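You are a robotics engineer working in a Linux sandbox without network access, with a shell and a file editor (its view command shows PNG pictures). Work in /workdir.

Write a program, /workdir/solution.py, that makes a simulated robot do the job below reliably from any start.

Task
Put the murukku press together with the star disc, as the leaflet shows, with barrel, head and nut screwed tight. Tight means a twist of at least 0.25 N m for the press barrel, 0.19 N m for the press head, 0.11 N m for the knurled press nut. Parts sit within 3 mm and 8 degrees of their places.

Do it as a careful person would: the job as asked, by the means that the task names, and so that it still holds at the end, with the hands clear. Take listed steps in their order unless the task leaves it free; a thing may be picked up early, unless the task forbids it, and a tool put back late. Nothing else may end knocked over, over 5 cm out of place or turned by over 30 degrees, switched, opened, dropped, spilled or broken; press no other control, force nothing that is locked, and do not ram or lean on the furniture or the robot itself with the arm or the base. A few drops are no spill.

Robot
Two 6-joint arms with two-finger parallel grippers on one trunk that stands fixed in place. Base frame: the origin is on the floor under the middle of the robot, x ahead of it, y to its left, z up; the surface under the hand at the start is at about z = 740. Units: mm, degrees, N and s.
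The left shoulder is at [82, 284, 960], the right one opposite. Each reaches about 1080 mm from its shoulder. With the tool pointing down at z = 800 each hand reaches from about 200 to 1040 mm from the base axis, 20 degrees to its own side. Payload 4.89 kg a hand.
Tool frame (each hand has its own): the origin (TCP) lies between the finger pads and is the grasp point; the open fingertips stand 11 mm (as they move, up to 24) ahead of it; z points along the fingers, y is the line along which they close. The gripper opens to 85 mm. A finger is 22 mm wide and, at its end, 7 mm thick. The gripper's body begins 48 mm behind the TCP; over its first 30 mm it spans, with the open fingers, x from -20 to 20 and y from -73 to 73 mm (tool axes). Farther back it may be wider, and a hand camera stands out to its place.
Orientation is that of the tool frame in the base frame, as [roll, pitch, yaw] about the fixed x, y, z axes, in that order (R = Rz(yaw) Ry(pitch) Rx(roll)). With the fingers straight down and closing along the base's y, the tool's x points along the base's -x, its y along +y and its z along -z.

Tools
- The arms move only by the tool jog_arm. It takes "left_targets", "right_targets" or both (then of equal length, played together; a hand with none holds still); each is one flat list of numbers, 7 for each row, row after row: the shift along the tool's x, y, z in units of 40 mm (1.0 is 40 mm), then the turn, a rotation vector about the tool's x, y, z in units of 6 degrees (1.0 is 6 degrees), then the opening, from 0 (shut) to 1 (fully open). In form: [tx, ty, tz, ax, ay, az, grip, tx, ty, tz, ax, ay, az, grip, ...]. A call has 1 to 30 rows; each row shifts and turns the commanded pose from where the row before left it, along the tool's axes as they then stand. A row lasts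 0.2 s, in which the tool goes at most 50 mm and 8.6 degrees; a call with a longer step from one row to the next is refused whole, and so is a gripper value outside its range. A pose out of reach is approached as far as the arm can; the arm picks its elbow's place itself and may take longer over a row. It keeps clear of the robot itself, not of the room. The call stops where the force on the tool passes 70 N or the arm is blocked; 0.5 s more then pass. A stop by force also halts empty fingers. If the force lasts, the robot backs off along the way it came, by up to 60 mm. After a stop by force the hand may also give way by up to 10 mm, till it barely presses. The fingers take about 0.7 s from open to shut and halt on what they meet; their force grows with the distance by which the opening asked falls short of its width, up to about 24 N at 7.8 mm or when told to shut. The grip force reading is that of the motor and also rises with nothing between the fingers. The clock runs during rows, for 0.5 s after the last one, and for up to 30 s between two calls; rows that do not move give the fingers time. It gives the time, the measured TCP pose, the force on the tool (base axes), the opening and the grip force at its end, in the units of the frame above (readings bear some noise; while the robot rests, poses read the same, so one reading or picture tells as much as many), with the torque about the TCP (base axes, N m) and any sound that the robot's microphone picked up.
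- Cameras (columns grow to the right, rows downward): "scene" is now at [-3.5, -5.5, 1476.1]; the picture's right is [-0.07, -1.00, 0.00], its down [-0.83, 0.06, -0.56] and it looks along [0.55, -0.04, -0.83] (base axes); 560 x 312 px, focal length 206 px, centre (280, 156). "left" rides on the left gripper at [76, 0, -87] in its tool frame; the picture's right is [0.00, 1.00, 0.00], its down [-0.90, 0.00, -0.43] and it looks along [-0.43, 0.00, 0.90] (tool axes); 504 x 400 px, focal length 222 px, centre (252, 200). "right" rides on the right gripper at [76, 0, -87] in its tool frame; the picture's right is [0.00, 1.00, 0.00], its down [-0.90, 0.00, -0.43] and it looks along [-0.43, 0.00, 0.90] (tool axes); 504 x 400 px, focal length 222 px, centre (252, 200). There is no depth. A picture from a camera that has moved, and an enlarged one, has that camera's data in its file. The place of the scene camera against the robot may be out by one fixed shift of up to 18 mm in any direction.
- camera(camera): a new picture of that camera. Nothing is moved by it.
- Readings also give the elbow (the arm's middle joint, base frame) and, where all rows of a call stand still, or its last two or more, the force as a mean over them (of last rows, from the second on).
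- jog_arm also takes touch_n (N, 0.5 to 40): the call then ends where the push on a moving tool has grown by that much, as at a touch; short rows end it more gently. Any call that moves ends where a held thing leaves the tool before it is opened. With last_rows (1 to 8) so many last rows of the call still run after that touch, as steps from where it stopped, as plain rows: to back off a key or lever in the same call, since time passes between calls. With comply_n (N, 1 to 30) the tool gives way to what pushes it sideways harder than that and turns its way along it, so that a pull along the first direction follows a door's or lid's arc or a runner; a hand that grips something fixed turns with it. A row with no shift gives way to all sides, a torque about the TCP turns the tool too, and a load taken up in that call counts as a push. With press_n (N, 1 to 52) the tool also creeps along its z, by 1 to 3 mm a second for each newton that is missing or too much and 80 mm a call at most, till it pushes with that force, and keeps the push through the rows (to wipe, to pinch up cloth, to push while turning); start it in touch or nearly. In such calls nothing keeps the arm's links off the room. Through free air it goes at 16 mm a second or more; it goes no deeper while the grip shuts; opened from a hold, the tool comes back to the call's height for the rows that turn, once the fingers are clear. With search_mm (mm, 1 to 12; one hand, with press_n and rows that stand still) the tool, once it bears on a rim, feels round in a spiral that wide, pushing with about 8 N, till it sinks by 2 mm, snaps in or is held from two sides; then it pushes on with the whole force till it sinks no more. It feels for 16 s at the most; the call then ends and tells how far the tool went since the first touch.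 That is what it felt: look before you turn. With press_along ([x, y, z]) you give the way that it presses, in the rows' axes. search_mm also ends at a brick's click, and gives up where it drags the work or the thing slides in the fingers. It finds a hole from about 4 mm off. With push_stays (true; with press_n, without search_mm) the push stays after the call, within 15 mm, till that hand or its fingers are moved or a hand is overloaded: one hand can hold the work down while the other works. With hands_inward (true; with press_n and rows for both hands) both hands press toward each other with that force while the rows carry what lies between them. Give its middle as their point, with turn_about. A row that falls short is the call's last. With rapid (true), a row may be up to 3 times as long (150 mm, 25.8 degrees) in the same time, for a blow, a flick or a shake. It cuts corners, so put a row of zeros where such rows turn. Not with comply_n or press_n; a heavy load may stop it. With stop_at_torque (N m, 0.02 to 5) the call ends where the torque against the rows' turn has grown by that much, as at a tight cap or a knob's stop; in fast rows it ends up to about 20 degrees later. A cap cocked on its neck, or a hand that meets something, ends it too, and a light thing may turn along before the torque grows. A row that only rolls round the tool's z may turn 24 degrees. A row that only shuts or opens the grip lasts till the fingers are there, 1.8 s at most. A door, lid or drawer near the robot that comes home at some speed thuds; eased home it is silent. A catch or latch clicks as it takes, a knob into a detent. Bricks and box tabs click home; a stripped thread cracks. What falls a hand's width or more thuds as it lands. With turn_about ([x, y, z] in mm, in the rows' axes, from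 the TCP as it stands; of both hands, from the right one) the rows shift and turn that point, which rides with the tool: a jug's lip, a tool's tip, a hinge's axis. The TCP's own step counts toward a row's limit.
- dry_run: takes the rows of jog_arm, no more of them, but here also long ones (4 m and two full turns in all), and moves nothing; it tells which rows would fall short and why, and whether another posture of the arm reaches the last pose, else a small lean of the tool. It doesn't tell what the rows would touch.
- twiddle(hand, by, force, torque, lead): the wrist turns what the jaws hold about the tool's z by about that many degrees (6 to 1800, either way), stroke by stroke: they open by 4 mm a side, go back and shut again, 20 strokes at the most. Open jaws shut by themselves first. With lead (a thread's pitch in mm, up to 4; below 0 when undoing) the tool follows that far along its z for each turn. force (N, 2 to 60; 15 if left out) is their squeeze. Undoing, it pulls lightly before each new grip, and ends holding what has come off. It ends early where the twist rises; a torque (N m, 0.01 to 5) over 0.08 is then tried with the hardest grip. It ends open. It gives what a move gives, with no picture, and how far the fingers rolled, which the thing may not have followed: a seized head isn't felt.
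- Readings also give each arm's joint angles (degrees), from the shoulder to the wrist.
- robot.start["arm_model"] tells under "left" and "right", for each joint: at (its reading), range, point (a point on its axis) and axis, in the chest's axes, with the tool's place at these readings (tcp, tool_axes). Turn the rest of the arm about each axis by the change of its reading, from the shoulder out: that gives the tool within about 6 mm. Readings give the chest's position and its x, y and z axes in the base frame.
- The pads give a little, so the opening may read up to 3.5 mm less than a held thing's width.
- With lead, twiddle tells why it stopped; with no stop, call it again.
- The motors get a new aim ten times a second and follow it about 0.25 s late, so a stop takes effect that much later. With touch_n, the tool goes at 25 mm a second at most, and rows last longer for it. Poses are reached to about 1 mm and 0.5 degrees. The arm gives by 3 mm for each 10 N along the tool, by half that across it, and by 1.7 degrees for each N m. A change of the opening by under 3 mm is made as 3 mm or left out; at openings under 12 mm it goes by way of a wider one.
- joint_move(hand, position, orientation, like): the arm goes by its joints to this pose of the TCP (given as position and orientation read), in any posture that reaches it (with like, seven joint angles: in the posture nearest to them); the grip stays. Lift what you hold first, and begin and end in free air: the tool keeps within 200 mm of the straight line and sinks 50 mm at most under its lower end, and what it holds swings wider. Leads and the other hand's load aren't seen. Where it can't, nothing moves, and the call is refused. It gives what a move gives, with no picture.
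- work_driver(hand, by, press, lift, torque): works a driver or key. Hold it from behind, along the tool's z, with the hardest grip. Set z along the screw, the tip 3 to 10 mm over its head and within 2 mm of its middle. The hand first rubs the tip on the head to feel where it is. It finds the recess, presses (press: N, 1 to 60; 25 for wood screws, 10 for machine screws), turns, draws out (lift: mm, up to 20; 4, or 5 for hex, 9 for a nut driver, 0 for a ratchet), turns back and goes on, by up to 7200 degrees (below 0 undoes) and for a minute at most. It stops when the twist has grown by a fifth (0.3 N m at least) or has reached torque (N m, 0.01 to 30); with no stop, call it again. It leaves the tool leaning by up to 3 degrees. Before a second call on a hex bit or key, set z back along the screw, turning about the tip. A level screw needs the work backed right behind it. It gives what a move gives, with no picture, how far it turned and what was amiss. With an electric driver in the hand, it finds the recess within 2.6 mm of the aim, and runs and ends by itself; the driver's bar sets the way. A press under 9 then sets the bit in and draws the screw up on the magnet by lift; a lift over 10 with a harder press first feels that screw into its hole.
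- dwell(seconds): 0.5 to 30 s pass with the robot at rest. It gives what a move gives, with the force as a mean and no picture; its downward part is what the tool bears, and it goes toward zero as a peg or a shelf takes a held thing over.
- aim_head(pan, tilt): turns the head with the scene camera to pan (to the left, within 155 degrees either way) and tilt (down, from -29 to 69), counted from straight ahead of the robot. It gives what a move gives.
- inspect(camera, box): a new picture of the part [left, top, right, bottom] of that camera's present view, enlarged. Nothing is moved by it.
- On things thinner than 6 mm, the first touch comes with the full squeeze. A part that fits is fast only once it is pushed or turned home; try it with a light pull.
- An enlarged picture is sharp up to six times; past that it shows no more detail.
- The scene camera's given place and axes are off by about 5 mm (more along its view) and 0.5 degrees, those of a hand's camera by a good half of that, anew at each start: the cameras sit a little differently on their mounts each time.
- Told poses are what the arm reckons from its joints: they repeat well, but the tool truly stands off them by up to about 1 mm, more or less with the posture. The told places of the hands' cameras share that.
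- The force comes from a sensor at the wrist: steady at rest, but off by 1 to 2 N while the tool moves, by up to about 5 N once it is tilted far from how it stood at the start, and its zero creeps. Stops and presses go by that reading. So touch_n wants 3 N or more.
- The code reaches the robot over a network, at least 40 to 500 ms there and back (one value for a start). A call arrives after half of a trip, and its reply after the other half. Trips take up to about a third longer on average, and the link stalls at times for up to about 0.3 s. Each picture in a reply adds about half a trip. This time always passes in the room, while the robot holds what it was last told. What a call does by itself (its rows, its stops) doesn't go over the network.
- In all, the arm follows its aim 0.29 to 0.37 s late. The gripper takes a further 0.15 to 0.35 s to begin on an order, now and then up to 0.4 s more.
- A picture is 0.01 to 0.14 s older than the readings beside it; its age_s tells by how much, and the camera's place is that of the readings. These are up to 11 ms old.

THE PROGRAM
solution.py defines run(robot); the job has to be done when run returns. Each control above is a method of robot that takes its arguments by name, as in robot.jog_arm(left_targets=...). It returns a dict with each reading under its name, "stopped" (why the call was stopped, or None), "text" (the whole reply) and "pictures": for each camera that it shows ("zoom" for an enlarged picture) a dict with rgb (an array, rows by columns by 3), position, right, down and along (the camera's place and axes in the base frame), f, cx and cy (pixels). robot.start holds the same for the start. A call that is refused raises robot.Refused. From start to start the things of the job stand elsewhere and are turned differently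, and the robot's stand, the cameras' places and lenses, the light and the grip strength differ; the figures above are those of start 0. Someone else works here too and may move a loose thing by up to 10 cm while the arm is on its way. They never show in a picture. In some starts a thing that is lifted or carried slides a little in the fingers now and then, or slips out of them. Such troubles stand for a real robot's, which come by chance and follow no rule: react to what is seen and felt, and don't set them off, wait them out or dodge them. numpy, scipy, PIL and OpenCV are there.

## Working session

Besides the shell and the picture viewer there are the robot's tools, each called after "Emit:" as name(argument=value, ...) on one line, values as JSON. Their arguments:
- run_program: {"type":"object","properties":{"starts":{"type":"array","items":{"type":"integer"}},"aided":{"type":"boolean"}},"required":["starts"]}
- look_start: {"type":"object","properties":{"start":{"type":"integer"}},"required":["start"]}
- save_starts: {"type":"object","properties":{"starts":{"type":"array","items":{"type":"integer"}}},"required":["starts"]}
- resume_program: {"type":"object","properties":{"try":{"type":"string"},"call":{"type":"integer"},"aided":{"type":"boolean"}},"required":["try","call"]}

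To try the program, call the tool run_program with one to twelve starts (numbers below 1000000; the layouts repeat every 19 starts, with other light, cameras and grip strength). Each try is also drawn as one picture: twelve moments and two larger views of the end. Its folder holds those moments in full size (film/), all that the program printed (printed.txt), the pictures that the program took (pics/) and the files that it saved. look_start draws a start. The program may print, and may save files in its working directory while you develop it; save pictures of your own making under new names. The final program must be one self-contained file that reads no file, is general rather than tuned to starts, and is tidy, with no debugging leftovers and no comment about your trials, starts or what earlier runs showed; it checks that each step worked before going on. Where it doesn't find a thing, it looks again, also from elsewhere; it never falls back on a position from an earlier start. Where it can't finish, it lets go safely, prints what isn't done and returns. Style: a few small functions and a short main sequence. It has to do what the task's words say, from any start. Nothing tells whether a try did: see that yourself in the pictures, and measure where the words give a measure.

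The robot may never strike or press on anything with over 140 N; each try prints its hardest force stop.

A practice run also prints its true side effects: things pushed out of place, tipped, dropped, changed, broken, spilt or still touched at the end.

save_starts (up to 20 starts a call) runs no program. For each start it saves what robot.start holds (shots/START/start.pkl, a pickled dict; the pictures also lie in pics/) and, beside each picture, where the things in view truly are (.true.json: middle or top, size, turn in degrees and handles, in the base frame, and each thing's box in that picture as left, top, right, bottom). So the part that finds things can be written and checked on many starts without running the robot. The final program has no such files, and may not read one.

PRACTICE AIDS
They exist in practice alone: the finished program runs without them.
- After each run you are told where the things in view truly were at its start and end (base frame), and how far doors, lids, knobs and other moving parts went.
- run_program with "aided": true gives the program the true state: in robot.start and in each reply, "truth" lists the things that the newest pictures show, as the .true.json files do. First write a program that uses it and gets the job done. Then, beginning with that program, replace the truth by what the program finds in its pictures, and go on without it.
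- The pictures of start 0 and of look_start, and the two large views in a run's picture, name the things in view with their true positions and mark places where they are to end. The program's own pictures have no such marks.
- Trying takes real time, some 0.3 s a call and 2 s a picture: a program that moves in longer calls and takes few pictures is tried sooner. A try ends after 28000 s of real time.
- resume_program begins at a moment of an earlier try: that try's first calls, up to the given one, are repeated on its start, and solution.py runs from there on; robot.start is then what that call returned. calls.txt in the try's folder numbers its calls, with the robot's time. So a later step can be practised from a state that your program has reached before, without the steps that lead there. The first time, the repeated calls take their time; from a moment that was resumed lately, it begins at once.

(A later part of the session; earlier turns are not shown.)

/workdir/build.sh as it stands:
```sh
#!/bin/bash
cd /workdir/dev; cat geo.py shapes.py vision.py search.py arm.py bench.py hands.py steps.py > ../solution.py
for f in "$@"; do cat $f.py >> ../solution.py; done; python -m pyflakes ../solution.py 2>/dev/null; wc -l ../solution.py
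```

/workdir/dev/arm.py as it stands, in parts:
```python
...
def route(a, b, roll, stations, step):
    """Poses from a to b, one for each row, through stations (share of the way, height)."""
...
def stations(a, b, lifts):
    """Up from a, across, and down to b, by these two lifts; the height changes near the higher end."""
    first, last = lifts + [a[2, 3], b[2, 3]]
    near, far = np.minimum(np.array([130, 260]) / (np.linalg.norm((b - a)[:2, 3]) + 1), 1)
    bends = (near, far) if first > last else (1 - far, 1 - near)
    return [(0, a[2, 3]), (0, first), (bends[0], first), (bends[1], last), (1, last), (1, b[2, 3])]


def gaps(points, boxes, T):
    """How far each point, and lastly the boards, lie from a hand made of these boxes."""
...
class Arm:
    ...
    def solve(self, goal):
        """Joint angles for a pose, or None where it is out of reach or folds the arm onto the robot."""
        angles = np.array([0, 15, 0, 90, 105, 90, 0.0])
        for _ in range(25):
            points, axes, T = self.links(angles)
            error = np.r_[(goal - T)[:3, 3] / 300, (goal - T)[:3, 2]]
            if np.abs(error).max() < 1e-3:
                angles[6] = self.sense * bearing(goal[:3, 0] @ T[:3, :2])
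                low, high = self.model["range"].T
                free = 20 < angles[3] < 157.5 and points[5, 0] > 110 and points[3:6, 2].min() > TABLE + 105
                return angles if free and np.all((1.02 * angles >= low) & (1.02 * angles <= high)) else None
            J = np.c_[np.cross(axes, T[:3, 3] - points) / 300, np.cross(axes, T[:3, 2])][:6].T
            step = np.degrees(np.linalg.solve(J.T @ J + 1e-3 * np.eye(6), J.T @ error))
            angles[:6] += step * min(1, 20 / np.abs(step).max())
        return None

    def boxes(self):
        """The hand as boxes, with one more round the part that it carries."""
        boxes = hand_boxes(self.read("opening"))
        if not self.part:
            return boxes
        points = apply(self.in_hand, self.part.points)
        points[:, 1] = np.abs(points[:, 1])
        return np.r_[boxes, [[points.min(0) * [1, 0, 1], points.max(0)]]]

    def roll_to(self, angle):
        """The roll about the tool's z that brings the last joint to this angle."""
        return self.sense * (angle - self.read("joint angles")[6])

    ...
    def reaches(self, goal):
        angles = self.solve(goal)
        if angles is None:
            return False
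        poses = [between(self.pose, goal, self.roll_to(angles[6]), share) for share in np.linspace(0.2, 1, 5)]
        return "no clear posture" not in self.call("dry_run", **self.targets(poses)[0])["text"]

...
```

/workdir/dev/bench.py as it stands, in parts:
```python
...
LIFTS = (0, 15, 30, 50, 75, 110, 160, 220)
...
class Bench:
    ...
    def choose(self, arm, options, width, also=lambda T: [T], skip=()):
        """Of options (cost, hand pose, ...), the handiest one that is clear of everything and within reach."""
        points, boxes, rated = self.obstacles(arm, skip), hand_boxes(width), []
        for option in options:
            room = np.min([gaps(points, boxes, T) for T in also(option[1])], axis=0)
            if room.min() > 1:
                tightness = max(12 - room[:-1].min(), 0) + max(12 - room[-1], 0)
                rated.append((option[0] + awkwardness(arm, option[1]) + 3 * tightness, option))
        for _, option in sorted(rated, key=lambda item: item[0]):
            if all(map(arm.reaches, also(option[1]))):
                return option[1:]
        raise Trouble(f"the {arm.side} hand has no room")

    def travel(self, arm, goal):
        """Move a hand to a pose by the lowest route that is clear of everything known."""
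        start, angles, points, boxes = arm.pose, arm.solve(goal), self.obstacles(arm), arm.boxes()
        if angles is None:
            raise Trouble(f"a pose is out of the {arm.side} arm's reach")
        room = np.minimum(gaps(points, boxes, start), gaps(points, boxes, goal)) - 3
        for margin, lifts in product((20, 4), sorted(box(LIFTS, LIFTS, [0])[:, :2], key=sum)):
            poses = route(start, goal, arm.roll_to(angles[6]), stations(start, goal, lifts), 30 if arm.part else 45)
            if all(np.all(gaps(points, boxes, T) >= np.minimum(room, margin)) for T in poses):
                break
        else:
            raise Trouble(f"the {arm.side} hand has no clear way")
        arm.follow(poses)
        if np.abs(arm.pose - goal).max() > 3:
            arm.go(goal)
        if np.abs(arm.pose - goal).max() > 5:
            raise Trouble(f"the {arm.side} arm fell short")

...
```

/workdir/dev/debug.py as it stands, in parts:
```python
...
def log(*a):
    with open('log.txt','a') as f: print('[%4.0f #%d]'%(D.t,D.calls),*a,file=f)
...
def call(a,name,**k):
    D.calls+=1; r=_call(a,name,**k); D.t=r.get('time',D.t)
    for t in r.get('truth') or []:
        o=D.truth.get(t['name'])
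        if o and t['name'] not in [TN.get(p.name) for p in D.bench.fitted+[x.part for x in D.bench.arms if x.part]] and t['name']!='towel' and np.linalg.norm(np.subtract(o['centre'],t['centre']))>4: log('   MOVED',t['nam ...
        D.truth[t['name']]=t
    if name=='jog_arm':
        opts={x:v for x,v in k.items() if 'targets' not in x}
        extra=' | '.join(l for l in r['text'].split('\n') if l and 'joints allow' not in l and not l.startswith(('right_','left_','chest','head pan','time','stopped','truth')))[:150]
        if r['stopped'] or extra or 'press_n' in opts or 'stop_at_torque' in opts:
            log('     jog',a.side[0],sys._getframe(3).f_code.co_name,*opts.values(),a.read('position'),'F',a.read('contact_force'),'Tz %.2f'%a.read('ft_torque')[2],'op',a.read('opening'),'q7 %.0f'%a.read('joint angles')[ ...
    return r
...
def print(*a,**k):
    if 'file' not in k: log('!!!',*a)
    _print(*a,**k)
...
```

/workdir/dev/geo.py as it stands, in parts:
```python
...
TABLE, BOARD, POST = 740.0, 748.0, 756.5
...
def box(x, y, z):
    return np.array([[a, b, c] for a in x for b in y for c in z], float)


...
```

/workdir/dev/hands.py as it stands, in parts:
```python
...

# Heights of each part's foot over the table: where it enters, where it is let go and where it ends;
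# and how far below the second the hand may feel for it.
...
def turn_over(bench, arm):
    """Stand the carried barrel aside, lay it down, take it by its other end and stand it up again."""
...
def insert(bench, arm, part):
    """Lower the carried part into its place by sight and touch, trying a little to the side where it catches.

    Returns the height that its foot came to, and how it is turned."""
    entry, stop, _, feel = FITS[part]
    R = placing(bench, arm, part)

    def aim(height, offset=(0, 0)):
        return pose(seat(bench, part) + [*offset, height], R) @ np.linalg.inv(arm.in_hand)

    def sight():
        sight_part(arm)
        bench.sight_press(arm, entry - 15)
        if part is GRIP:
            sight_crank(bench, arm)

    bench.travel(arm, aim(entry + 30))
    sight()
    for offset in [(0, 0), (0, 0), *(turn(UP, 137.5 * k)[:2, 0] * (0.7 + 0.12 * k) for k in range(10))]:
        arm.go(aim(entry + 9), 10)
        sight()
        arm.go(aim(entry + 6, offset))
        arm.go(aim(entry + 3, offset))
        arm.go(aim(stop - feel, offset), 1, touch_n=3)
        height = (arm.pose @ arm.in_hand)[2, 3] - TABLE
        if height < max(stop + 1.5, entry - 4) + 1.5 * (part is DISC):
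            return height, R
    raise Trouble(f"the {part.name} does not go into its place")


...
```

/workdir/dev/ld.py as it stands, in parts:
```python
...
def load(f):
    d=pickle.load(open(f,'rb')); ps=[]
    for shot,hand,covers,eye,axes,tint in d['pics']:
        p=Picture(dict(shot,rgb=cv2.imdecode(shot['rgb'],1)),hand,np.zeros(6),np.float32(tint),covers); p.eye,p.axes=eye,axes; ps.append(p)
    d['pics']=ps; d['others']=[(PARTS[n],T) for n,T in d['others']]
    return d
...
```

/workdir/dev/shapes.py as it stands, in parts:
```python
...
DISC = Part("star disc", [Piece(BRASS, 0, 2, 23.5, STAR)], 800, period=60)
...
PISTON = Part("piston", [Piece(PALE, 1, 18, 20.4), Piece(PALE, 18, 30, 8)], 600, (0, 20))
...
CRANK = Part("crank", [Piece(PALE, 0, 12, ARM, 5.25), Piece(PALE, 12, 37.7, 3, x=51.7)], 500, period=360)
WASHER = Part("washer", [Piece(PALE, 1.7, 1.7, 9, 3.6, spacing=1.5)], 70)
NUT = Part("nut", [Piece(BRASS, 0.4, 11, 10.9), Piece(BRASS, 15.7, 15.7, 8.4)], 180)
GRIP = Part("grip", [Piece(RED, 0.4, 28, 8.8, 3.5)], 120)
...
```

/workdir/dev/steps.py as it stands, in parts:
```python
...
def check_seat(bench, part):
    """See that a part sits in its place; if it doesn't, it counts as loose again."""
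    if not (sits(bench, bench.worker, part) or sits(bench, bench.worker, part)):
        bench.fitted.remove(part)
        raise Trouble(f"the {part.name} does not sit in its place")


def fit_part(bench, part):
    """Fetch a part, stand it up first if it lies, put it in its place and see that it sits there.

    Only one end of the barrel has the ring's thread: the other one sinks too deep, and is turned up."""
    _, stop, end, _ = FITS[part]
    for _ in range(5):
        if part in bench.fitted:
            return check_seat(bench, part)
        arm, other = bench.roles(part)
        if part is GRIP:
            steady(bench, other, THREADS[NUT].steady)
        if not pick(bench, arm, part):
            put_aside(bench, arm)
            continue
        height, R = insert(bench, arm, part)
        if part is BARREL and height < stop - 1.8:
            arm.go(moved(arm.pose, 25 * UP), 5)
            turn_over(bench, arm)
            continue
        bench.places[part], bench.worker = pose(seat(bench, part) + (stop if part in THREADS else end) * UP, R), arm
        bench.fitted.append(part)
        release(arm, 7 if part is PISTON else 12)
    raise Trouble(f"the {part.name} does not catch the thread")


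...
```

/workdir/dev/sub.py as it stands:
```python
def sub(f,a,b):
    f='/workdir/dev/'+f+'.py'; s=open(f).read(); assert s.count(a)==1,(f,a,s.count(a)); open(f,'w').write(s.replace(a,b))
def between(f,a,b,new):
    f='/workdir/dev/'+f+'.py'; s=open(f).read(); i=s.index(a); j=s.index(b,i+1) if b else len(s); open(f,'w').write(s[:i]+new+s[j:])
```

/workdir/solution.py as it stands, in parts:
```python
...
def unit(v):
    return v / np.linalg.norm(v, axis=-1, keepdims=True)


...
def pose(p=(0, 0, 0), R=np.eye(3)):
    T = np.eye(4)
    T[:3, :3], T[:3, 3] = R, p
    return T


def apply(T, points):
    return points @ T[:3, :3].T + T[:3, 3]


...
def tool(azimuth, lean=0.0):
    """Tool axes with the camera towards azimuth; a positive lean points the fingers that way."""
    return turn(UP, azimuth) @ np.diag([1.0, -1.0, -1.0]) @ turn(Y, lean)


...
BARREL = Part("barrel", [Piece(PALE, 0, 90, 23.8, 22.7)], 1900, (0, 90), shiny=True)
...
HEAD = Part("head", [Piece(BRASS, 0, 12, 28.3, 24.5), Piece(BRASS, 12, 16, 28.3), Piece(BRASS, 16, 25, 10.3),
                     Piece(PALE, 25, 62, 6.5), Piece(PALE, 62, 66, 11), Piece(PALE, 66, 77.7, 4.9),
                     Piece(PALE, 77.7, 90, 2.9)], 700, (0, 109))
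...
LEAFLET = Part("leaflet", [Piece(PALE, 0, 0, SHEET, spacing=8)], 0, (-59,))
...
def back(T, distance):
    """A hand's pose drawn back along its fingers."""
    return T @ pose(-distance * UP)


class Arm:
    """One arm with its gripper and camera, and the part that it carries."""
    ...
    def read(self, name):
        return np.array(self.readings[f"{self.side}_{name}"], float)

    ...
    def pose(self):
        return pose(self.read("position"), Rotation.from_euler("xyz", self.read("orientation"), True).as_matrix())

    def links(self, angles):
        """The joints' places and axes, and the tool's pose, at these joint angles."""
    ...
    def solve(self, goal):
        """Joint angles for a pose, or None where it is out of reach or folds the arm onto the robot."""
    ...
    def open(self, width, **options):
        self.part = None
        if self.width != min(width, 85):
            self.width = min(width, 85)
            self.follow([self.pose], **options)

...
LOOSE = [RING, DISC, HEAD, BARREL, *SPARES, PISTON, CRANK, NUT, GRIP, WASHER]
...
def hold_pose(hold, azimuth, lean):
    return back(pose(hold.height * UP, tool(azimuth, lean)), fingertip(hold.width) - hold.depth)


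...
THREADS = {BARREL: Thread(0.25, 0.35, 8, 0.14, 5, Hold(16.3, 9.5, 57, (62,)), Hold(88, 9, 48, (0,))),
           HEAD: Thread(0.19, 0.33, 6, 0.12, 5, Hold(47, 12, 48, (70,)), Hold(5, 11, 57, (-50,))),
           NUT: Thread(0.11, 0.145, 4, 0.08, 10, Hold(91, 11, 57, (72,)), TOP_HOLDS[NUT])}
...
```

```bash
cd /workdir && ls shots | tr '\n' ' '; cat > /tmp/l.py <<'E'
import pickle
exec(open('/workdir/solution.py').read().split('# DEBUG')[0])
np.set_printoptions(precision=1,suppress=True,linewidth=200)
class R: start=pickle.load(open('/workdir/shots/9/start.pkl','rb'))
a=Arm(R,dict(R.start),'left')
print(a.model['point']);print(a.model['axis']);print(a.model['at'],a.model['range'])
for az in (-147,-129,-111,-102,-93,-75,-57):
    T=pose([457,-105,740])@hold_pose(THREADS[BARREL].steady,az,62)
    q=a.solve(T); 
    if q is None: print(az,None); continue
    P,A,_=a.links(q); print(az,T[:3,3],q); print(np.c_[P,A][3:])
E
python /tmp/l.py
```

```text
0 1 10 11 12 13 14 15 16 17 18 2 3 4 5 6 7 8 9 [[ 60.  420.    0. ]
 [ 38.8 283.6   0. ]
 [ 38.8 283.6   0. ]
 [206.8 390.1 397.8]
 [586.9 331.1 322.3]
 [567.5 205.6 322.3]
 [666.3 190.2 222.3]]
[[ 0.   0.  -1. ]
 [ 0.2  1.   0. ]
 [ 0.   0.   0. ]
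 [ 0.2  1.   0. ]
 [-0.2 -1.   0. ]
 [ 1.  -0.2  0. ]
 [-0.   0.   1. ]]
[  8.8  20.6   0.   80.5 101.1  90.    8.8] [[-170.  170.]
 [ -95.  112.]
 [   0.    0.]
 [   2.  164.]
 [ -66.  273.]
 [-170.  170.]
 [-175.  175.]]
-147 [ 464.5 -100.2  761. ] [23.8 53.3  0.  79.7 87.2 42.4 35.6]
[[ 368.9  276.1 1213.9    0.4    0.9   -0. ]
 [ 631.1  160.5  946.5   -0.4   -0.9    0. ]
 [ 580.    44.3  946.4    0.6   -0.3   -0.7]
 [ 569.6  -31.9  827.7    0.7    0.5    0.5]]
-129 [462.6 -98.1 761. ] [ 21.2  47.9   0.   96.9 114.9  32.8  55.7]
[[ 351.3  299.4 1245.     0.4    0.9   -0. ]
 [ 561.9  217.7  924.6   -0.4   -0.9    0. ]
 [ 516.1   99.3  924.6    0.8   -0.3   -0.5]
 [ 541.3   -0.7  827.8    0.6    0.7    0.5]]
-111 [460.2 -96.7 761. ] [ 20.1  48.1   0.  110.9 157.3  28.   88.1]
[[ 354.7  304.6 1243.7    0.3    0.9   -0. ]
 [ 486.5  256.4  877.7   -0.3   -0.9    0. ]
 [ 442.9  137.1  877.7    0.9   -0.3   -0. ]
 [ 505.1   20.3  827.8    0.3    0.8    0.5]]
-102 [458.8 -96.3 761. ] [ 20.3  50.9   0.  114.9 181.   29.1 107.3]
[[ 366.5  298.8 1228.3    0.3    0.9    0. ]
 [ 456.9  265.3  848.4   -0.3   -0.9    0. ]
 [ 412.9  146.2  848.4    0.9   -0.3    0.3]
 [ 484.9   26.3  827.8    0.2    0.9    0.5]]
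-93 None
-75 None
-57 None
```

```bash
cd /workdir && cat dev/sub.py; cat > /tmp/l.py <<'E'
import pickle
exec(open('/workdir/solution.py').read().split('# DEBUG')[0])
np.set_printoptions(precision=1,suppress=True,linewidth=200)
class R: start=pickle.load(open('/workdir/shots/9/start.pkl','rb'))
a=Arm(R,dict(R.start),'left')
S=pickle.load(open('runs/042_start28/state3.pkl','rb')); ALL=[*LOOSE,LEAFLET]
pl={ALL[i]:T for i,T in S['places'].items()}
pts=apply(pl[HEAD],HEAD.points); print(apply(pl[HEAD],HEAD.middle),pl[HEAD][:3,2],pts[:,2].max())
T=pose([460.9,-94.7,765.2],tool(-102,62)); q=a.solve(T); P,A,_=a.links(q); print(P[3:])
u=unit(P[5]-P[4]); c=back(T,242)[:3,3]; v=unit(c-P[5]); print(np.linalg.norm(c-P[5]))
for s in range(-60,181,20): print('u',s,np.linalg.norm(pts-(P[4]+s*u),axis=1).min().round())
for s in range(-60,141,20): print('v',s,np.linalg.norm(pts-(P[5]+s*v),axis=1).min().round())
w=unit(P[4]-P[3])
for s in range(-60,61,20): print('w',s,np.linalg.norm(pts-(P[4]+s*w),axis=1).min().round())
E
python /tmp/l.py
```

```text
def sub(f,a,b):
    f='/workdir/dev/'+f+'.py'; s=open(f).read(); assert s.count(a)==1,(f,a,s.count(a)); open(f,'w').write(s.replace(a,b))
def between(f,a,b,new):
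    f='/workdir/dev/'+f+'.py'; s=open(f).read(); i=s.index(a); j=s.index(b,i+1) if b else len(s); open(f,'w').write(s[:i]+new+s[j:])
[410.5 221.5 762.9] [-0.9  0.3 -0.3] 804.3079883743485
[[ 364.   301.2 1232.2]
 [ 458.1  266.8  853.3]
 [ 414.6  147.5  853.3]
 [ 487.    27.9  831.9]]
99.93898195923795
u -60 113.0
u -40 96.0
u -20 81.0
u 0 68.0
u 20 58.0
u 40 51.0
u 60 49.0
u 80 52.0
u 100 60.0
u 120 71.0
u 140 84.0
u 160 100.0
u 180 116.0
v -60 84.0
v -40 77.0
v -20 75.0
v 0 75.0
v 20 80.0
v 40 89.0
v 60 101.0
v 80 115.0
v 100 131.0
v 120 148.0
v 140 165.0
w -60 120.0
w -40 102.0
w -20 85.0
w 0 68.0
w 20 53.0
w 40 41.0
w 60 33.0
```

```bash
cd /workdir
cat > /tmp/e.py <<'E'
exec(open('dev/sub.py').read())
sub('arm','''    def boxes(self):
''','''    def wrist_gap(self, points, T):
        """How far the wrist's housings stay from these points and from the boards, with the hand at T."""
        angles = self.solve(T)
        if angles is None:
            return np.inf
        first, second = self.links(angles)[0][4:6]
        third = back(T, 242)[:3, 3]
        axes = np.vstack([np.linspace(1.2 * first - 0.2 * second, second, 7), np.linspace(1.3 * second - 0.3 * third, third, 6)])
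        return min(np.linalg.norm(points[:, None] - axes, axis=2).min(), axes[:, 2].min() - BOARD) - 55

    def boxes(self):
''')
sub('bench','''            if all(map(arm.reaches, also(option[1]))):
''','''            if all(arm.wrist_gap(points, T) > 12 and arm.reaches(T) for T in also(option[1])):
''')
sub('bench','''        for margin, lifts in product((20, 4), sorted(box(LIFTS, LIFTS, [0])[:, :2], key=sum)):
            poses = route(start, goal, arm.roll_to(angles[6]), stations(start, goal, lifts), 30 if arm.part else 45)
            if all(np.all(gaps(points, boxes, T) >= np.minimum(room, margin)) for T in poses):
                break
''','''        wrist_room = min(arm.wrist_gap(points, start) - 3, arm.wrist_gap(points, goal) - 3, 8)
        for margin, lifts in product((20, 4), sorted(box(LIFTS, LIFTS, [0])[:, :2], key=sum)):
            poses = route(start, goal, arm.roll_to(angles[6]), stations(start, goal, lifts), 30 if arm.part else 45)
            if (all(np.all(gaps(points, boxes, T) >= np.minimum(room, margin)) for T in poses)
                    and all(arm.wrist_gap(points, T) >= wrist_room for T in poses[::2])):
                break
''')
between('hands','# Heights of each part','PIN = ','''# Heights of each part's foot over the table: where it enters, below which it is in, down to which the hand feels
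# for its place, where it is let go and where it ends.
Fit = namedtuple("Fit", "entry inside deepest stop seat")
FITS = {DISC: Fit(24, 27, 18, 24, 4), BARREL: Fit(18, 14, 8.5, 12, 6), PISTON: Fit(96, 92, 72, 72, 6),
        HEAD: Fit(96, 92, 84, 90, 84), CRANK: Fit(174, 170, 144, 150, 150), WASHER: Fit(174, 170, 161, 167, 162),
        NUT: Fit(174, 173.3, 165, 171, 164), GRIP: Fit(188, 184, 156, 162, 162)}
''')
sub('hands','''    entry, stop, _, feel = FITS[part]
''','''    entry, inside, deepest, *_ = FITS[part]
''')
sub('hands','aim(stop - feel, offset)','aim(deepest, offset)')
sub('hands','''        if height < max(stop + 1.5, entry - 4) + 1.5 * (part is DISC):
''','''        if height < inside:
''')
sub('steps','''    _, stop, end, _ = FITS[part]
    for _ in range(5):
        if part in bench.fitted:
            return check_seat(bench, part)
''','''    *_, stop, end = FITS[part]
    for _ in range(5):
        if part in bench.fitted:
            return check_seat(bench, part)
        if part is BARREL and DISC not in bench.fitted:
            fit_part(bench, DISC)
''')
sub('steps','''            turn_over(bench, arm)
            continue
''','''            turn_over(bench, arm)
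            bench.worker = arm
            check_seat(bench, DISC)
            continue
''')
E
python /tmp/e.py && ./build.sh && (python dev/fake.py "range(0,10)" > /tmp/f1 2>&1 & python dev/fake.py "range(10,19)" > /tmp/f2 2>&1; wait; cat /tmp/f1 /tmp/f2 | cut -c1-260); nproc
```

```text
1243 ../solution.py
0 Done. 1 t=961 calls=546 pics=196 cpu=24 l unreachable [521. -58. 803.]; riH- gap3 az-111 lean62 q7 58
1 Done. 1 t=963 calls=559 pics=196 cpu=25 l unreachable [375. -91. 806.]; l unreachable [375. -91. 803.]; riH- gap3 az-102 lean62 q7 87
2 Done. 1 t=960 calls=546 pics=196 cpu=24 riH- gap3 az-102 lean62 q7 70
3 Done. 1 t=957 calls=546 pics=196 cpu=26 l unreachable [ 558. -108.  803.]; l unreachable [ 558. -108.  806.]; l unreachable [ 558. -108.  803.]; riH- gap3 az102 lean62 q7 66
4 Done. 1 t=953 calls=545 pics=196 cpu=24 l unreachable [500. -55. 803.]; riH- gap3 az-102 lean62 q7 72
5 Done. 1 t=954 calls=545 pics=196 cpu=25 l unreachable [603. -56. 803.]; riH- gap3 az-102 lean62 q7 71
6 Done. 1 t=972 calls=548 pics=196 cpu=26 l unreachable [ 484. -111.  806.]; l unreachable [ 484. -111.  803.]; riH- gap3 az-111 lean62 q7 68
7 Done. 1 t=966 calls=547 pics=196 cpu=25 l unreachable [ 471. -108.  806.]; l unreachable [ 471. -108.  803.]; riH- gap3 az-102 lean62 q7 86
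8 Done. 1 t=960 calls=549 pics=196 cpu=25 l unreachable [488. -61. 803.]; riH- gap3 az-120 lean62 q7 47
9 Done. 1 t=965 calls=553 pics=196 cpu=25 l unreachable [ 403. -188.  806.]; l unreachable [ 403. -188.  803.]; riH- gap3 az-111 lean62 q7 89
10 Done. 1 t=951 calls=546 pics=196 cpu=25 l unreachable [521. -58. 803.]; riH- gap3 az-102 lean62 q7 73
11 Done. 1 t=959 calls=545 pics=196 cpu=25 l unreachable [559. -58. 803.]; riH- gap3 az-93 lean62 q7 90
12 Done. 1 t=916 calls=523 pics=191 cpu=21 l unreachable [ 511. -101.  806.]; l unreachable [ 511. -101.  803.]; riH- gap3 az-111 lean62 q7 66
13 Done. 1 t=966 calls=550 pics=196 cpu=25 l unreachable [ 573. -161.  806.]; riH- gap3 az-102 lean62 q7 92
14 Done. 1 t=960 calls=548 pics=196 cpu=25 riH- gap3 az-120 lean62 q7 44
15 Done. 1 t=953 calls=547 pics=196 cpu=25 l unreachable [ 664. -106.  803.]; riH- gap3 az-120 lean62 q7 50
16 Done. 1 t=965 calls=548 pics=196 cpu=26 l unreachable [471. -58. 803.]; riH- gap1 az-102 lean62 q7 74
17 Done. 1 t=952 calls=545 pics=196 cpu=24 ba- gap10 az-140 lean30 q7 31; l unreachable [ 571. -108.  803.]; riH- gap3 az-102 lean62 q7 82
18 Done. 1 t=956 calls=545 pics=196 cpu=25 l unreachable [471. -58. 806.]; l unreachable [471. -58. 803.]; riH- gap2 az-102 lean62 q7 73
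2
```

```bash
cd /workdir && cat > /tmp/e.py <<'E'
exec(open('dev/sub.py').read())
sub('arm',' and points[5, 0] > 110 and points[3:6, 2].min() > TABLE + 105',' and points[5, 0] > 110')
sub('arm','axes[:, 2].min() - BOARD) - 55','axes[:, 2].min() - BOARD - 20) - 55')
E
python /tmp/e.py && ./build.sh && (python dev/fake.py "range(0,10)" > /tmp/f1 2>&1 & python dev/fake.py "range(10,19)" > /tmp/f2 2>&1; wait; cat /tmp/f1 /tmp/f2 | cut -c1-260)
```

```text
1243 ../solution.py
0 Done. 1 t=963 calls=546 pics=196 cpu=24 riH- gap3 az-111 lean62 q7 58
1 Done. 1 t=964 calls=555 pics=196 cpu=25 riH- gap3 az-102 lean62 q7 87
2 Done. 1 t=950 calls=542 pics=196 cpu=23 riH- gap3 az102 lean62 q7 83
3 Done. 1 t=966 calls=552 pics=196 cpu=22 riH- gap3 az-129 lean62 q7 50
4 Done. 1 t=957 calls=545 pics=196 cpu=23 riH- gap3 az-102 lean62 q7 72
5 Done. 1 t=944 calls=541 pics=196 cpu=24 riH- gap3 az102 lean62 q7 85
6 Done. 1 t=973 calls=548 pics=196 cpu=25 riH- gap3 az-111 lean62 q7 68
7 Done. 1 t=969 calls=547 pics=196 cpu=25 riH- gap3 az-102 lean62 q7 86
8 Done. 1 t=963 calls=549 pics=196 cpu=25 riH- gap3 az-120 lean62 q7 47
9 Done. 1 t=963 calls=553 pics=196 cpu=23 riH- gap3 az-111 lean62 q7 89
10 Done. 1 t=954 calls=546 pics=196 cpu=25 riH- gap3 az-102 lean62 q7 73
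11 Done. 1 t=959 calls=545 pics=196 cpu=25 riH- gap3 az-93 lean62 q7 90
12 Done. 1 t=918 calls=523 pics=191 cpu=21 riH- gap3 az-111 lean62 q7 66
13 Done. 1 t=965 calls=550 pics=196 cpu=23 riH- gap3 az-102 lean62 q7 92
14 Done. 1 t=952 calls=544 pics=196 cpu=24 riH- gap3 az102 lean62 q7 82
15 Done. 1 t=955 calls=547 pics=196 cpu=25 riH- gap3 az-120 lean62 q7 50
16 Done. 1 t=954 calls=544 pics=196 cpu=24 riH- gap3 az102 lean62 q7 90
17 Done. 1 t=956 calls=545 pics=196 cpu=24 ba- gap10 az-140 lean30 q7 31; riH- gap3 az-102 lean62 q7 82
18 Done. 1 t=950 calls=541 pics=196 cpu=24 riH- gap3 az102 lean62 q7 91
```

```bash
cd /workdir && sed -i "s/and not l.startswith((/and not l.startswith('hardest') and not l.startswith((/" dev/debug.py && cat > dev/ins.sh <<'E'
#!/bin/bash
# ins.sh run-prefix : insertion tries, twists and troubles per start
for d in runs/$1_start*; do echo -n "${d##*start}: "; awk '/  insert/{printf " %s", substr($NF,1,2)} /jog . insert.*STOP/{printf "."} /  height/{printf "%.0f", $NF} /twists/{printf " [%d:%s,%s,%s]", NF-7,$(NF-2),$(NF-1),$NF} /turn_over/{printf " FLIP"} /leant|blocked/{printf " LEANT"} /!!!/{printf " !"}' $d/log.txt; echo; grep -h MOVED $d/log.txt | awk '{print "      ", $0}' | grep -v "crank grip\|piston" | cut -c1-120; sed 's/^/    > /' $d/printed.txt; done
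E
./build.sh debug
```

```text
1343 ../solution.py
```

Emit:
run_program(starts=[30,31,32,33,34,35,36], aided=true)

```text
start 30: the program ran to its end; ended at 1196 s after 887 calls; force stops 0; side effects: none; picture: runs/043_start30/film.png
truly, at the start (base frame, mm): press ring middle [586.0, -10.0, 749.0], turned 24.0 degrees; star disc middle [433.0, 284.0, 758.0], turned 92.0 degrees; press piston middle [631.0, 142.0, 761.0], turned -135.0 degrees; press crank middle [468.0, -228.0, 766.0], turned -124.0 degrees; press washer middle [524.0, 237.0, 757.0], turned 92.0 degrees; crank grip middle [506.0, -335.0, 762.0], turned -106.0 degrees; press barrel middle [616.0, 345.0, 772.0], turned -42.0 degrees; press head middle [520.0, 310.0, 765.0], turned 97.0 degrees; knurled press nut middle [673.0, -378.0, 757.0], turned 126.0 degrees; press disc board middle [518.0, 287.0, 748.0], turned -88.0 degrees; press crank board middle [532.0, -307.0, 744.0], turned -95.0 degrees; murukku press leaflet middle [827.0, 217.0, 873.0], turned -93.0 degrees; ribbon disc middle [431.0, 374.0, 758.0], turned 92.0 degrees; sieve disc middle [435.0, 194.0, 758.0], turned 92.0 degrees; towel middle [798.0, -164.0, 763.0], its own corners [[857.0, -182.0, 741.0], [828.0, -259.0, 741.0], [828.0, -248.0, 750.0], [832.0, -48.0, 741.0]], 23% lying open
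truly, at the end (base frame, mm): press ring middle [564.0, 35.0, 749.0], turned 65.0 degrees; star disc middle [565.0, 34.0, 745.0], turned 127.0 degrees; press piston middle [564.0, 34.0, 761.0], turned 58.0 degrees; press crank middle [566.0, 11.0, 909.0], turned -86.0 degrees; press washer middle [564.0, 35.0, 903.0], turned 131.0 degrees; crank grip middle [568.0, -16.0, 916.0], turned -109.0 degrees; press barrel middle [564.0, 35.0, 791.0], turned 28.0 degrees; press head middle [564.0, 35.0, 869.0], turned -107.0 degrees; knurled press nut middle [564.0, 35.0, 914.0], turned 16.0 degrees; ribbon disc middle [431.0, 374.0, 758.0], turned 92.0 degrees; press crank board middle [532.0, -307.0, 744.0], turned -95.0 degrees; press disc board middle [518.0, 287.0, 748.0], turned -88.0 degrees; sieve disc middle [435.0, 194.0, 758.0], turned 92.0 degrees; towel middle [798.0, -164.0, 763.0], its own corners [[857.0, -182.0, 741.0], [828.0, -259.0, 741.0], [828.0, -248.0, 750.0], [832.0, -48.0, 741.0]], 23% lying open; murukku press leaflet middle [827.0, 217.0, 873.0], turned -93.0 degrees
Done.

start 31: the program ran to its end; ended at 1078 s after 728 calls; force stops 0; side effects: none; picture: runs/043_start31/film.png
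truly, at the start (base frame, mm): press ring middle [453.0, -60.0, 749.0], turned 29.0 degrees; star disc middle [386.0, 242.0, 758.0], turned 94.0 degrees; press piston middle [621.0, 124.0, 763.0], turned -18.0 degrees; press crank middle [327.0, -341.0, 767.0], turned 173.0 degrees; press washer middle [479.0, 198.0, 757.0], turned 94.0 degrees; crank grip middle [636.0, -318.0, 754.0], turned -178.0 degrees; press barrel middle [543.0, 253.0, 772.0], turned -70.0 degrees; press head middle [465.0, 333.0, 793.0], turned 94.0 degrees; knurled press nut middle [426.0, -321.0, 757.0], turned 127.0 degrees; murukku press leaflet middle [783.0, 205.0, 873.0], turned -92.0 degrees; press disc board middle [470.0, 248.0, 748.0], turned -86.0 degrees; press crank board middle [468.0, -291.0, 744.0], turned -91.0 degrees; towel middle [748.0, -214.0, 763.0], its own corners [[807.0, -232.0, 741.0], [778.0, -309.0, 741.0], [778.0, -298.0, 750.0], [782.0, -98.0, 741.0]], 23% lying open; sieve disc middle [392.0, 152.0, 758.0], turned 94.0 degrees; ribbon disc middle [379.0, 332.0, 758.0], turned 94.0 degrees
truly, at the end (base frame, mm): press ring middle [518.0, -6.0, 749.0], turned -56.0 degrees; press piston middle [518.0, -5.0, 761.0], turned 95.0 degrees; press crank middle [498.0, -18.0, 909.0], turned -149.0 degrees; crank grip middle [473.0, -33.0, 916.0], turned -180.0 degrees; press barrel middle [518.0, -6.0, 791.0], turned 46.0 degrees; press head middle [518.0, -6.0, 869.0], turned -148.0 degrees; knurled press nut middle [518.0, -6.0, 914.0], turned 15.0 degrees; press crank board middle [468.0, -291.0, 744.0], turned -91.0 degrees; press disc board middle [470.0, 248.0, 748.0], turned -86.0 degrees; ribbon disc middle [379.0, 332.0, 758.0], turned 94.0 degrees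; sieve disc middle [392.0, 152.0, 758.0], turned 94.0 degrees; towel middle [748.0, -214.0, 763.0], its own corners [[807.0, -232.0, 741.0], [778.0, -309.0, 741.0], [778.0, -298.0, 750.0], [782.0, -98.0, 741.0]], 23% lying open; murukku press leaflet middle [783.0, 205.0, 873.0], turned -92.0 degrees
Done.

start 32: the program ran to its end; ended at 1188 s after 842 calls; force stops 0; side effects: none; picture: runs/043_start32/film.png
truly, at the start (base frame, mm): press ring middle [604.0, -110.0, 749.0], turned -99.0 degrees; star disc middle [445.0, 185.0, 758.0], turned 90.0 degrees; press piston middle [660.0, 292.0, 763.0], turned -9.0 degrees; press crank middle [533.0, -350.0, 767.0], turned -120.0 degrees; press washer middle [535.0, 135.0, 757.0], turned 90.0 degrees; crank grip middle [649.0, -410.0, 762.0], turned -148.0 degrees; press barrel middle [669.0, 172.0, 772.0], turned 174.0 degrees; press head middle [351.0, 154.0, 761.0], turned -176.0 degrees; knurled press nut middle [432.0, -360.0, 757.0], turned 164.0 degrees; ribbon disc middle [445.0, 275.0, 758.0], turned 90.0 degrees; press disc board middle [530.0, 185.0, 748.0], turned -90.0 degrees; sieve disc middle [445.0, 95.0, 758.0], turned 90.0 degrees; press crank board middle [510.0, -364.0, 744.0], turned -92.0 degrees; towel middle [798.0, -264.0, 763.0], its own corners [[857.0, -282.0, 741.0], [828.0, -359.0, 741.0], [828.0, -348.0, 750.0], [832.0, -148.0, 741.0]], 23% lying open; murukku press leaflet middle [834.0, 129.0, 873.0], turned -86.0 degrees
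truly, at the end (base frame, mm): press ring middle [576.0, -72.0, 749.0], turned -44.0 degrees; star disc middle [577.0, -72.0, 745.0], turned 145.0 degrees; press piston middle [576.0, -71.0, 761.0], turned 142.0 degrees; press crank middle [577.0, -96.0, 909.0], turned -89.0 degrees; press washer middle [577.0, -72.0, 903.0], turned -109.0 degrees; crank grip middle [578.0, -123.0, 916.0], turned -146.0 degrees; press barrel middle [576.0, -72.0, 791.0], turned 70.0 degrees; press head middle [576.0, -72.0, 869.0], turned -132.0 degrees; knurled press nut middle [576.0, -72.0, 914.0], turned 65.0 degrees; ribbon disc middle [445.0, 275.0, 758.0], turned 90.0 degrees; press crank board middle [510.0, -364.0, 744.0], turned -92.0 degrees; press disc board middle [530.0, 185.0, 748.0], turned -90.0 degrees; sieve disc middle [445.0, 95.0, 758.0], turned 90.0 degrees; towel middle [798.0, -264.0, 763.0], its own corners [[857.0, -282.0, 741.0], [828.0, -359.0, 741.0], [828.0, -348.0, 750.0], [832.0, -148.0, 741.0]], 23% lying open; murukku press leaflet middle [834.0, 129.0, 873.0], turned -86.0 degrees
Done.

start 33: the program ran to its end; ended at 1262 s after 832 calls; force stops 0; side effects: none; picture: runs/043_start33/film.png
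truly, at the start (base frame, mm): press ring middle [628.0, -52.0, 749.0], turned 51.0 degrees; star disc middle [595.0, 285.0, 758.0], turned 90.0 degrees; press piston middle [731.0, 159.0, 763.0], turned 123.0 degrees; press crank middle [661.0, -266.0, 767.0], turned 116.0 degrees; press washer middle [685.0, 235.0, 757.0], turned 90.0 degrees; crank grip middle [763.0, -275.0, 762.0], turned 89.0 degrees; press barrel middle [801.0, 329.0, 772.0], turned 151.0 degrees; press head middle [661.0, 339.0, 765.0], turned 104.0 degrees; knurled press nut middle [502.0, -297.0, 749.0], turned -111.0 degrees; sieve disc middle [595.0, 195.0, 758.0], turned 90.0 degrees; ribbon disc middle [595.0, 375.0, 758.0], turned 90.0 degrees; press disc board middle [680.0, 285.0, 748.0], turned -90.0 degrees; press crank board middle [702.0, -247.0, 744.0], turned -105.0 degrees; towel middle [948.0, -164.0, 763.0], its own corners [[1007.0, -182.0, 741.0], [978.0, -259.0, 741.0], [978.0, -248.0, 750.0], [982.0, -48.0, 741.0]], 23% lying open; murukku press leaflet middle [1001.0, 195.0, 873.0], turned -82.0 degrees
truly, at the end (base frame, mm): press ring middle [728.0, 33.0, 749.0], turned -43.0 degrees; star disc middle [728.0, 32.0, 745.0], turned -6.0 degrees; press piston middle [727.0, 32.0, 761.0], turned -134.0 degrees; press crank middle [732.0, 10.0, 909.0], turned -81.0 degrees; press washer middle [728.0, 33.0, 903.0], turned 80.0 degrees; crank grip middle [736.0, -18.0, 916.0], turned 89.0 degrees; press barrel middle [728.0, 33.0, 791.0], turned 4.0 degrees; press head middle [728.0, 33.0, 869.0], turned -112.0 degrees; knurled press nut middle [728.0, 33.0, 914.0], turned 140.0 degrees; ribbon disc middle [595.0, 375.0, 758.0], turned 90.0 degrees; sieve disc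 middle [595.0, 195.0, 758.0], turned 90.0 degrees; press disc board middle [680.0, 285.0, 748.0], turned -90.0 degrees; press crank board middle [702.0, -247.0, 744.0], turned -105.0 degrees
Done.

start 34: the program ran to its end; ended at 1011 s after 743 calls; force stops 0; side effects: none; picture: runs/043_start34/film.png
truly, at the start (base frame, mm): press ring middle [658.0, -21.0, 749.0], turned 148.0 degrees; star disc middle [538.0, 237.0, 758.0], turned 91.0 degrees; press piston middle [682.0, 131.0, 763.0], turned 161.0 degrees; press crank middle [594.0, -311.0, 767.0], turned -23.0 degrees; press washer middle [629.0, 189.0, 757.0], turned 91.0 degrees; crank grip middle [487.0, -322.0, 762.0], turned 148.0 degrees; press barrel middle [702.0, 235.0, 772.0], turned -87.0 degrees; press head middle [683.0, 318.0, 765.0], turned -54.0 degrees; knurled press nut middle [688.0, -282.0, 757.0], turned 51.0 degrees; press disc board middle [623.0, 239.0, 748.0], turned -89.0 degrees; ribbon disc middle [536.0, 327.0, 758.0], turned 91.0 degrees; press crank board middle [597.0, -323.0, 744.0], turned -101.0 degrees; murukku press leaflet middle [934.0, 204.0, 873.0], turned -78.0 degrees; sieve disc middle [540.0, 147.0, 758.0], turned 91.0 degrees
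truly, at the end (base frame, mm): press ring middle [668.0, -10.0, 749.0], turned 42.0 degrees; star disc middle [667.0, -10.0, 745.0], turned -16.0 degrees; press piston middle [668.0, -11.0, 761.0], turned -95.0 degrees; press crank middle [674.0, -32.0, 909.0], turned -75.0 degrees; press washer middle [668.0, -9.0, 903.0], turned 161.0 degrees; crank grip middle [682.0, -59.0, 916.0], turned 147.0 degrees; press barrel middle [668.0, -10.0, 791.0], turned 25.0 degrees; press head middle [668.0, -10.0, 869.0], turned -95.0 degrees; ribbon disc middle [536.0, 327.0, 758.0], turned 91.0 degrees; press crank board middle [597.0, -323.0, 744.0], turned -101.0 degrees; press disc board middle [623.0, 239.0, 748.0], turned -89.0 degrees; sieve disc middle [540.0, 147.0, 758.0], turned 91.0 degrees; towel middle [898.0, -214.0, 763.0], its own corners [[957.0, -232.0, 741.0], [928.0, -309.0, 741.0], [928.0, -298.0, 750.0], [932.0, -98.0, 741.0]], 23% lying open
Done.

start 35: the program ran to its end; ended at 1766 s after 1318 calls; force stops 0; side effects: none; picture: runs/043_start35/film.png
truly, at the start (base frame, mm): press ring middle [418.0, 50.0, 749.0], turned -80.0 degrees; star disc middle [345.0, 285.0, 758.0], turned 90.0 degrees; press piston middle [457.0, 139.0, 762.0], turned 167.0 degrees; press crank middle [492.0, -379.0, 764.0], turned 69.0 degrees; press washer middle [435.0, 235.0, 757.0], turned 90.0 degrees; crank grip middle [326.0, -315.0, 762.0], turned 149.0 degrees; press barrel middle [574.0, 282.0, 772.0], turned 84.0 degrees; press head middle [516.0, 361.0, 765.0], turned 24.0 degrees; knurled press nut middle [553.0, -252.0, 757.0], turned -3.0 degrees; murukku press leaflet middle [747.0, 214.0, 873.0], turned -90.0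 degrees; towel middle [698.0, -164.0, 763.0], its own corners [[757.0, -182.0, 741.0], [728.0, -259.0, 741.0], [728.0, -248.0, 750.0], [732.0, -48.0, 741.0]], 23% lying open; press disc board middle [430.0, 285.0, 748.0], turned -90.0 degrees; press crank board middle [430.0, -289.0, 744.0], turned -98.0 degrees; ribbon disc middle [345.0, 375.0, 758.0], turned 90.0 degrees; sieve disc middle [345.0, 195.0, 758.0], turned 90.0 degrees
truly, at the end (base frame, mm): press ring middle [476.0, 38.0, 749.0], turned -179.0 degrees; press crank middle [478.0, 13.0, 907.0], turned -86.0 degrees; press washer middle [476.0, 38.0, 905.0], turned 92.0 degrees; crank grip middle [326.0, -315.0, 762.0], turned 149.0 degrees; press barrel middle [476.0, 38.0, 791.0], turned 65.0 degrees; press head middle [476.0, 38.0, 869.0], turned -55.0 degrees; knurled press nut middle [430.0, 130.0, 749.0], turned -75.0 degrees; press crank board middle [430.0, -289.0, 744.0], turned -98.0 degrees; press disc board middle [430.0, 285.0, 748.0], turned -90.0 degrees; ribbon disc middle [345.0, 375.0, 758.0], turned 90.0 degrees; sieve disc middle [345.0, 195.0, 758.0], turned 90.0 degrees; towel middle [698.0, -164.0, 763.0], its own corners [[757.0, -182.0, 741.0], [728.0, -259.0, 741.0], [728.0, -248.0, 750.0], [732.0, -48.0, 741.0]], 23% lying open; murukku press leaflet middle [747.0, 214.0, 873.0], turned -90.0 degrees
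fit_part (barrel): the barrel slipped out of the fingers
fit_part (barrel): the barrel slipped out of the fingers
fit_part (piston): the piston slipped out of the fingers
fit_part (nut): the nut does not sit in its place
fit_part (nut): the nut does not go into its place
fit_part (nut): the nut does not go into its place
fit_part (nut): the nut slipped out of the fingers
fit_part (nut): the nut does not go into its place
Not done: fit_part (nut), screw (nut), fit_part (grip)

start 36: the program ran to its end; ended at 872 s after 628 calls; force stops 0; side effects: none; picture: runs/043_start36/film.png
truly, at the start (base frame, mm): press ring middle [580.0, -106.0, 749.0], turned 43.0 degrees; star disc middle [445.0, 235.0, 758.0], turned 90.0 degrees; press piston middle [678.0, 166.0, 763.0], turned 142.0 degrees; press crank middle [366.0, -432.0, 759.0], turned 5.0 degrees; press washer middle [535.0, 185.0, 757.0], turned 90.0 degrees; crank grip middle [454.0, -427.0, 754.0], turned 2.0 degrees; press barrel middle [601.0, 250.0, 772.0], turned 40.0 degrees; press head middle [588.0, 349.0, 765.0], turned 24.0 degrees; knurled press nut middle [567.0, -297.0, 757.0], turned 142.0 degrees; press disc board middle [530.0, 235.0, 748.0], turned -90.0 degrees; ribbon disc middle [445.0, 325.0, 758.0], turned 90.0 degrees; murukku press leaflet middle [841.0, 197.0, 873.0], turned -89.0 degrees; press crank board middle [519.0, -282.0, 744.0], turned -94.0 degrees; sieve disc middle [445.0, 145.0, 758.0], turned 90.0 degrees; towel middle [798.0, -214.0, 763.0], its own corners [[857.0, -232.0, 741.0], [828.0, -309.0, 741.0], [828.0, -298.0, 750.0], [832.0, -98.0, 741.0]], 23% lying open
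truly, at the end (base frame, mm): press ring middle [577.0, -15.0, 749.0], turned -133.0 degrees; star disc middle [577.0, -14.0, 745.0], turned -180.0 degrees; press piston middle [678.0, 166.0, 763.0], turned 142.0 degrees; press crank middle [366.0, -432.0, 759.0], turned 5.0 degrees; press washer middle [535.0, 185.0, 757.0], turned 90.0 degrees; crank grip middle [454.0, -427.0, 754.0], turned 2.0 degrees; press barrel middle [577.0, -15.0, 791.0], turned -42.0 degrees; press head middle [588.0, 351.0, 765.0], turned 41.0 degrees; knurled press nut middle [567.0, -297.0, 757.0], turned 142.0 degrees; ribbon disc middle [445.0, 325.0, 758.0], turned 90.0 degrees; press crank board middle [519.0, -282.0, 744.0], turned -94.0 degrees; press disc board middle [530.0, 235.0, 748.0], turned -90.0 degrees; sieve disc middle [445.0, 145.0, 758.0], turned 90.0 degrees; towel middle [798.0, -214.0, 763.0], its own corners [[857.0, -232.0, 741.0], [828.0, -309.0, 741.0], [828.0, -298.0, 750.0], [832.0, -98.0, 741.0]], 23% lying open; murukku press leaflet middle [841.0, 197.0, 873.0], turned -89.0 degrees
set_ring (ring): the ring is not where it was put
set_ring (ring): the ring slipped out of the fingers
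fit_part (barrel): the barrel is not where it was seen
fit_part (barrel): the barrel slipped out of the fingers
fit_part (piston): the left hand closed to 0 mm instead of 16 mm
fit_part (piston): the left hand closed to 0 mm instead of 16 mm
fit_part (piston): the left hand closed to 0 mm instead of 16 mm
fit_part (piston): the left hand closed to 0 mm instead of 16 mm
fit_part (piston): the left hand closed to 0 mm instead of 16 mm
Not done: fit_part (piston), fit_part (head), screw (head), fit_part (crank), fit_part (washer), fit_part (nut), screw (nut), fit_part (grip)
```

```bash
cd /workdir; dev/ins.sh 043 2>&1 | cut -c1-330
```

```text
30:  di.24 ba8 FLIP ba.12 [2:-0.04,-0.04,-0.02] [3:0.30,0.40,0.57] pi72 he.89 [2:0.22,0.18,0.21] [4:-0.12,-0.09,-0.16] cr.160 wa.......168 nu.171 [1:-0.02,-0.02,-0.01] [0:0.11,0.14,0.18] gr.162 !
       [ 139 #102]    MOVED press barrel [616.0, 344.0, 772.0] -> [604.0, 330.0, 772.0] tilt 90
       [ 332 #272]    MOVED press barrel [563.0, -65.0, 785.0] -> [478.0, 0.0, 786.0] tilt 4
       [ 607 #465]    MOVED press head [512.0, -54.0, 793.0] -> [492.0, -35.0, 785.0] tilt 0
    > Done.
31:  di.25 ba.12 [2:-0.01,-0.01,-0.02] [2:0.30,0.40,0.50] pi72 he.89 [2:0.43,0.33,0.34] [4:0.07,0.02,-0.02] cr.163 wa.....168 nu.172 [2:-0.01,-0.01,-0.01] [2:0.11,0.16,0.19] gr.161 !
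       [ 152 #104]    MOVED press barrel [541.0, 252.0, 772.0] -> [526.0, 246.0, 772.0] tilt 90
       [ 218 #161]    MOVED press barrel [516.0, -108.0, 788.0] -> [516.0, -99.0, 785.0] tilt 0
    > Done.
32:  di.23 ba8 FLIP ba..12 [2:0.02,0.03,0.02] [1:0.36,0.45,0.60] pi72 he.89 [2:0.00,0.02,-0.02] [5:-0.34,-0.35,-0.37] cr.151 wa.167 nu.172 [1:0.00,-0.01,-0.02] [0:0.15,0.19,0.17] gr.162 !
       [  51 #28]    MOVED press crank [533.0, -350.0, 767.0] -> [511.0, -354.0, 767.0] tilt 0
       [  51 #29]    MOVED press crank [511.0, -354.0, 767.0] -> [479.0, -361.0, 767.0] tilt 0
       [  51 #30]    MOVED press crank [479.0, -361.0, 767.0] -> [471.0, -363.0, 767.0] tilt 0
       [ 181 #144]    MOVED press barrel [669.0, 172.0, 772.0] -> [673.0, 171.0, 772.0] tilt 90
       [ 591 #450]    MOVED press head [676.0, -71.0, 793.0] -> [679.0, -49.0, 785.0] tilt 0
    > Done.
33:  di.24 ba.8 FLIP ba.12 [2:-0.01,-0.00,-0.01] [0:0.36,0.47,0.35] pi71 he.89 [2:-0.18,-0.16,-0.24] [4:-0.48,-0.54,-0.53] cr.152 wa.167 nu.171 [1:-0.00,-0.00,-0.00] [-1:0.12,0.16,0.19] gr.162 !
       [ 303 #227]    MOVED press barrel [723.0, -67.0, 764.0] -> [718.0, -63.0, 764.0] tilt 90
       [ 650 #449]    MOVED press head [676.0, -54.0, 793.0] -> [665.0, -45.0, 785.0] tilt 0
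    > Done.
34:  di.24 ba..13 [2:0.00,0.01,0.01] [0:0.39,0.42,0.75] pi72 he.89 [2:0.15,0.05,0.05] [4:-0.25,-0.26,-0.27] cr.152 wa.169 nu..172 [2:-0.00,0.00,-0.01] [0:0.15,0.17,0.14] gr.162 !
       [ 133 #103]    MOVED press barrel [702.0, 235.0, 772.0] -> [706.0, 229.0, 772.0] tilt 90
       [ 134 #104]    MOVED press barrel [706.0, 229.0, 772.0] -> [712.0, 219.0, 772.0] tilt 90
       [ 464 #353]    MOVED press head [617.0, -97.0, 793.0] -> [590.0, -84.0, 785.0] tilt 0
    > Done.
35:  di.24 ba8 FLIP ! ba. ! ba8 FLIP ba.13 [2:0.01,0.01,0.01] [0:0.33,0.34,0.50] pi. ! pi71 he.89 [1:-0.00,-0.07,-0.11] [6:-0.39,-0.38,-0.83] cr.167 wa....168 nu.172 ! nu............ ! nu............ ! ! nu............ ! !
       [ 217 #151]    MOVED press barrel [575.0, 36.0, 788.0] -> [572.0, 42.0, 785.0] tilt 180
       [ 483 #353]    MOVED press barrel [573.0, 39.0, 787.0] -> [571.0, 43.0, 785.0] tilt 180
       [ 547 #403]    MOVED press barrel [474.0, -64.0, 764.0] -> [471.0, -59.0, 764.0] tilt 90
       [ 549 #404]    MOVED press barrel [471.0, -59.0, 764.0] -> [475.0, -65.0, 764.0] tilt 90
       [ 938 #663]    MOVED press head [426.0, -49.0, 793.0] -> [404.0, -38.0, 785.0] tilt 0
    > fit_part (barrel): the barrel slipped out of the fingers
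    > fit_part (barrel): the barrel slipped out of the fingers
    > fit_part (piston): the piston slipped out of the fingers
    > fit_part (nut): the nut does not sit in its place
    > fit_part (nut): the nut does not go into its place
    > fit_part (nut): the nut does not go into its place
    > fit_part (nut): the nut slipped out of the fingers
    > fit_part (nut): the nut does not go into its place
    > Not done: fit_part (nut), screw (nut), fit_part (grip)
36:  ! ! di.24 ! ! ba.13 [2:0.01,0.02,0.02] [0:0.44,0.46,0.52] ! ! ! ! ! !
       [ 274 #202]    MOVED press barrel [601.0, 250.0, 772.0] -> [595.0, 251.0, 772.0] tilt 90
       [ 276 #203]    MOVED press barrel [595.0, 251.0, 772.0] -> [583.0, 254.0, 772.0] tilt 90
    > set_ring (ring): the ring is not where it was put
    > set_ring (ring): the ring slipped out of the fingers
    > fit_part (barrel): the barrel is not where it was seen
    > fit_part (barrel): the barrel slipped out of the fingers
    > fit_part (piston): the left hand closed to 0 mm instead of 16 mm
    > fit_part (piston): the left hand closed to 0 mm instead of 16 mm
    > fit_part (piston): the left hand closed to 0 mm instead of 16 mm
    > fit_part (piston): the left hand closed to 0 mm instead of 16 mm
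    > fit_part (piston): the left hand closed to 0 mm instead of 16 mm
    > Not done: fit_part (piston), fit_part (head), screw (head), fit_part (crank), fit_part (washer), fit_part (nut), screw (nut), fit_part (grip)
```

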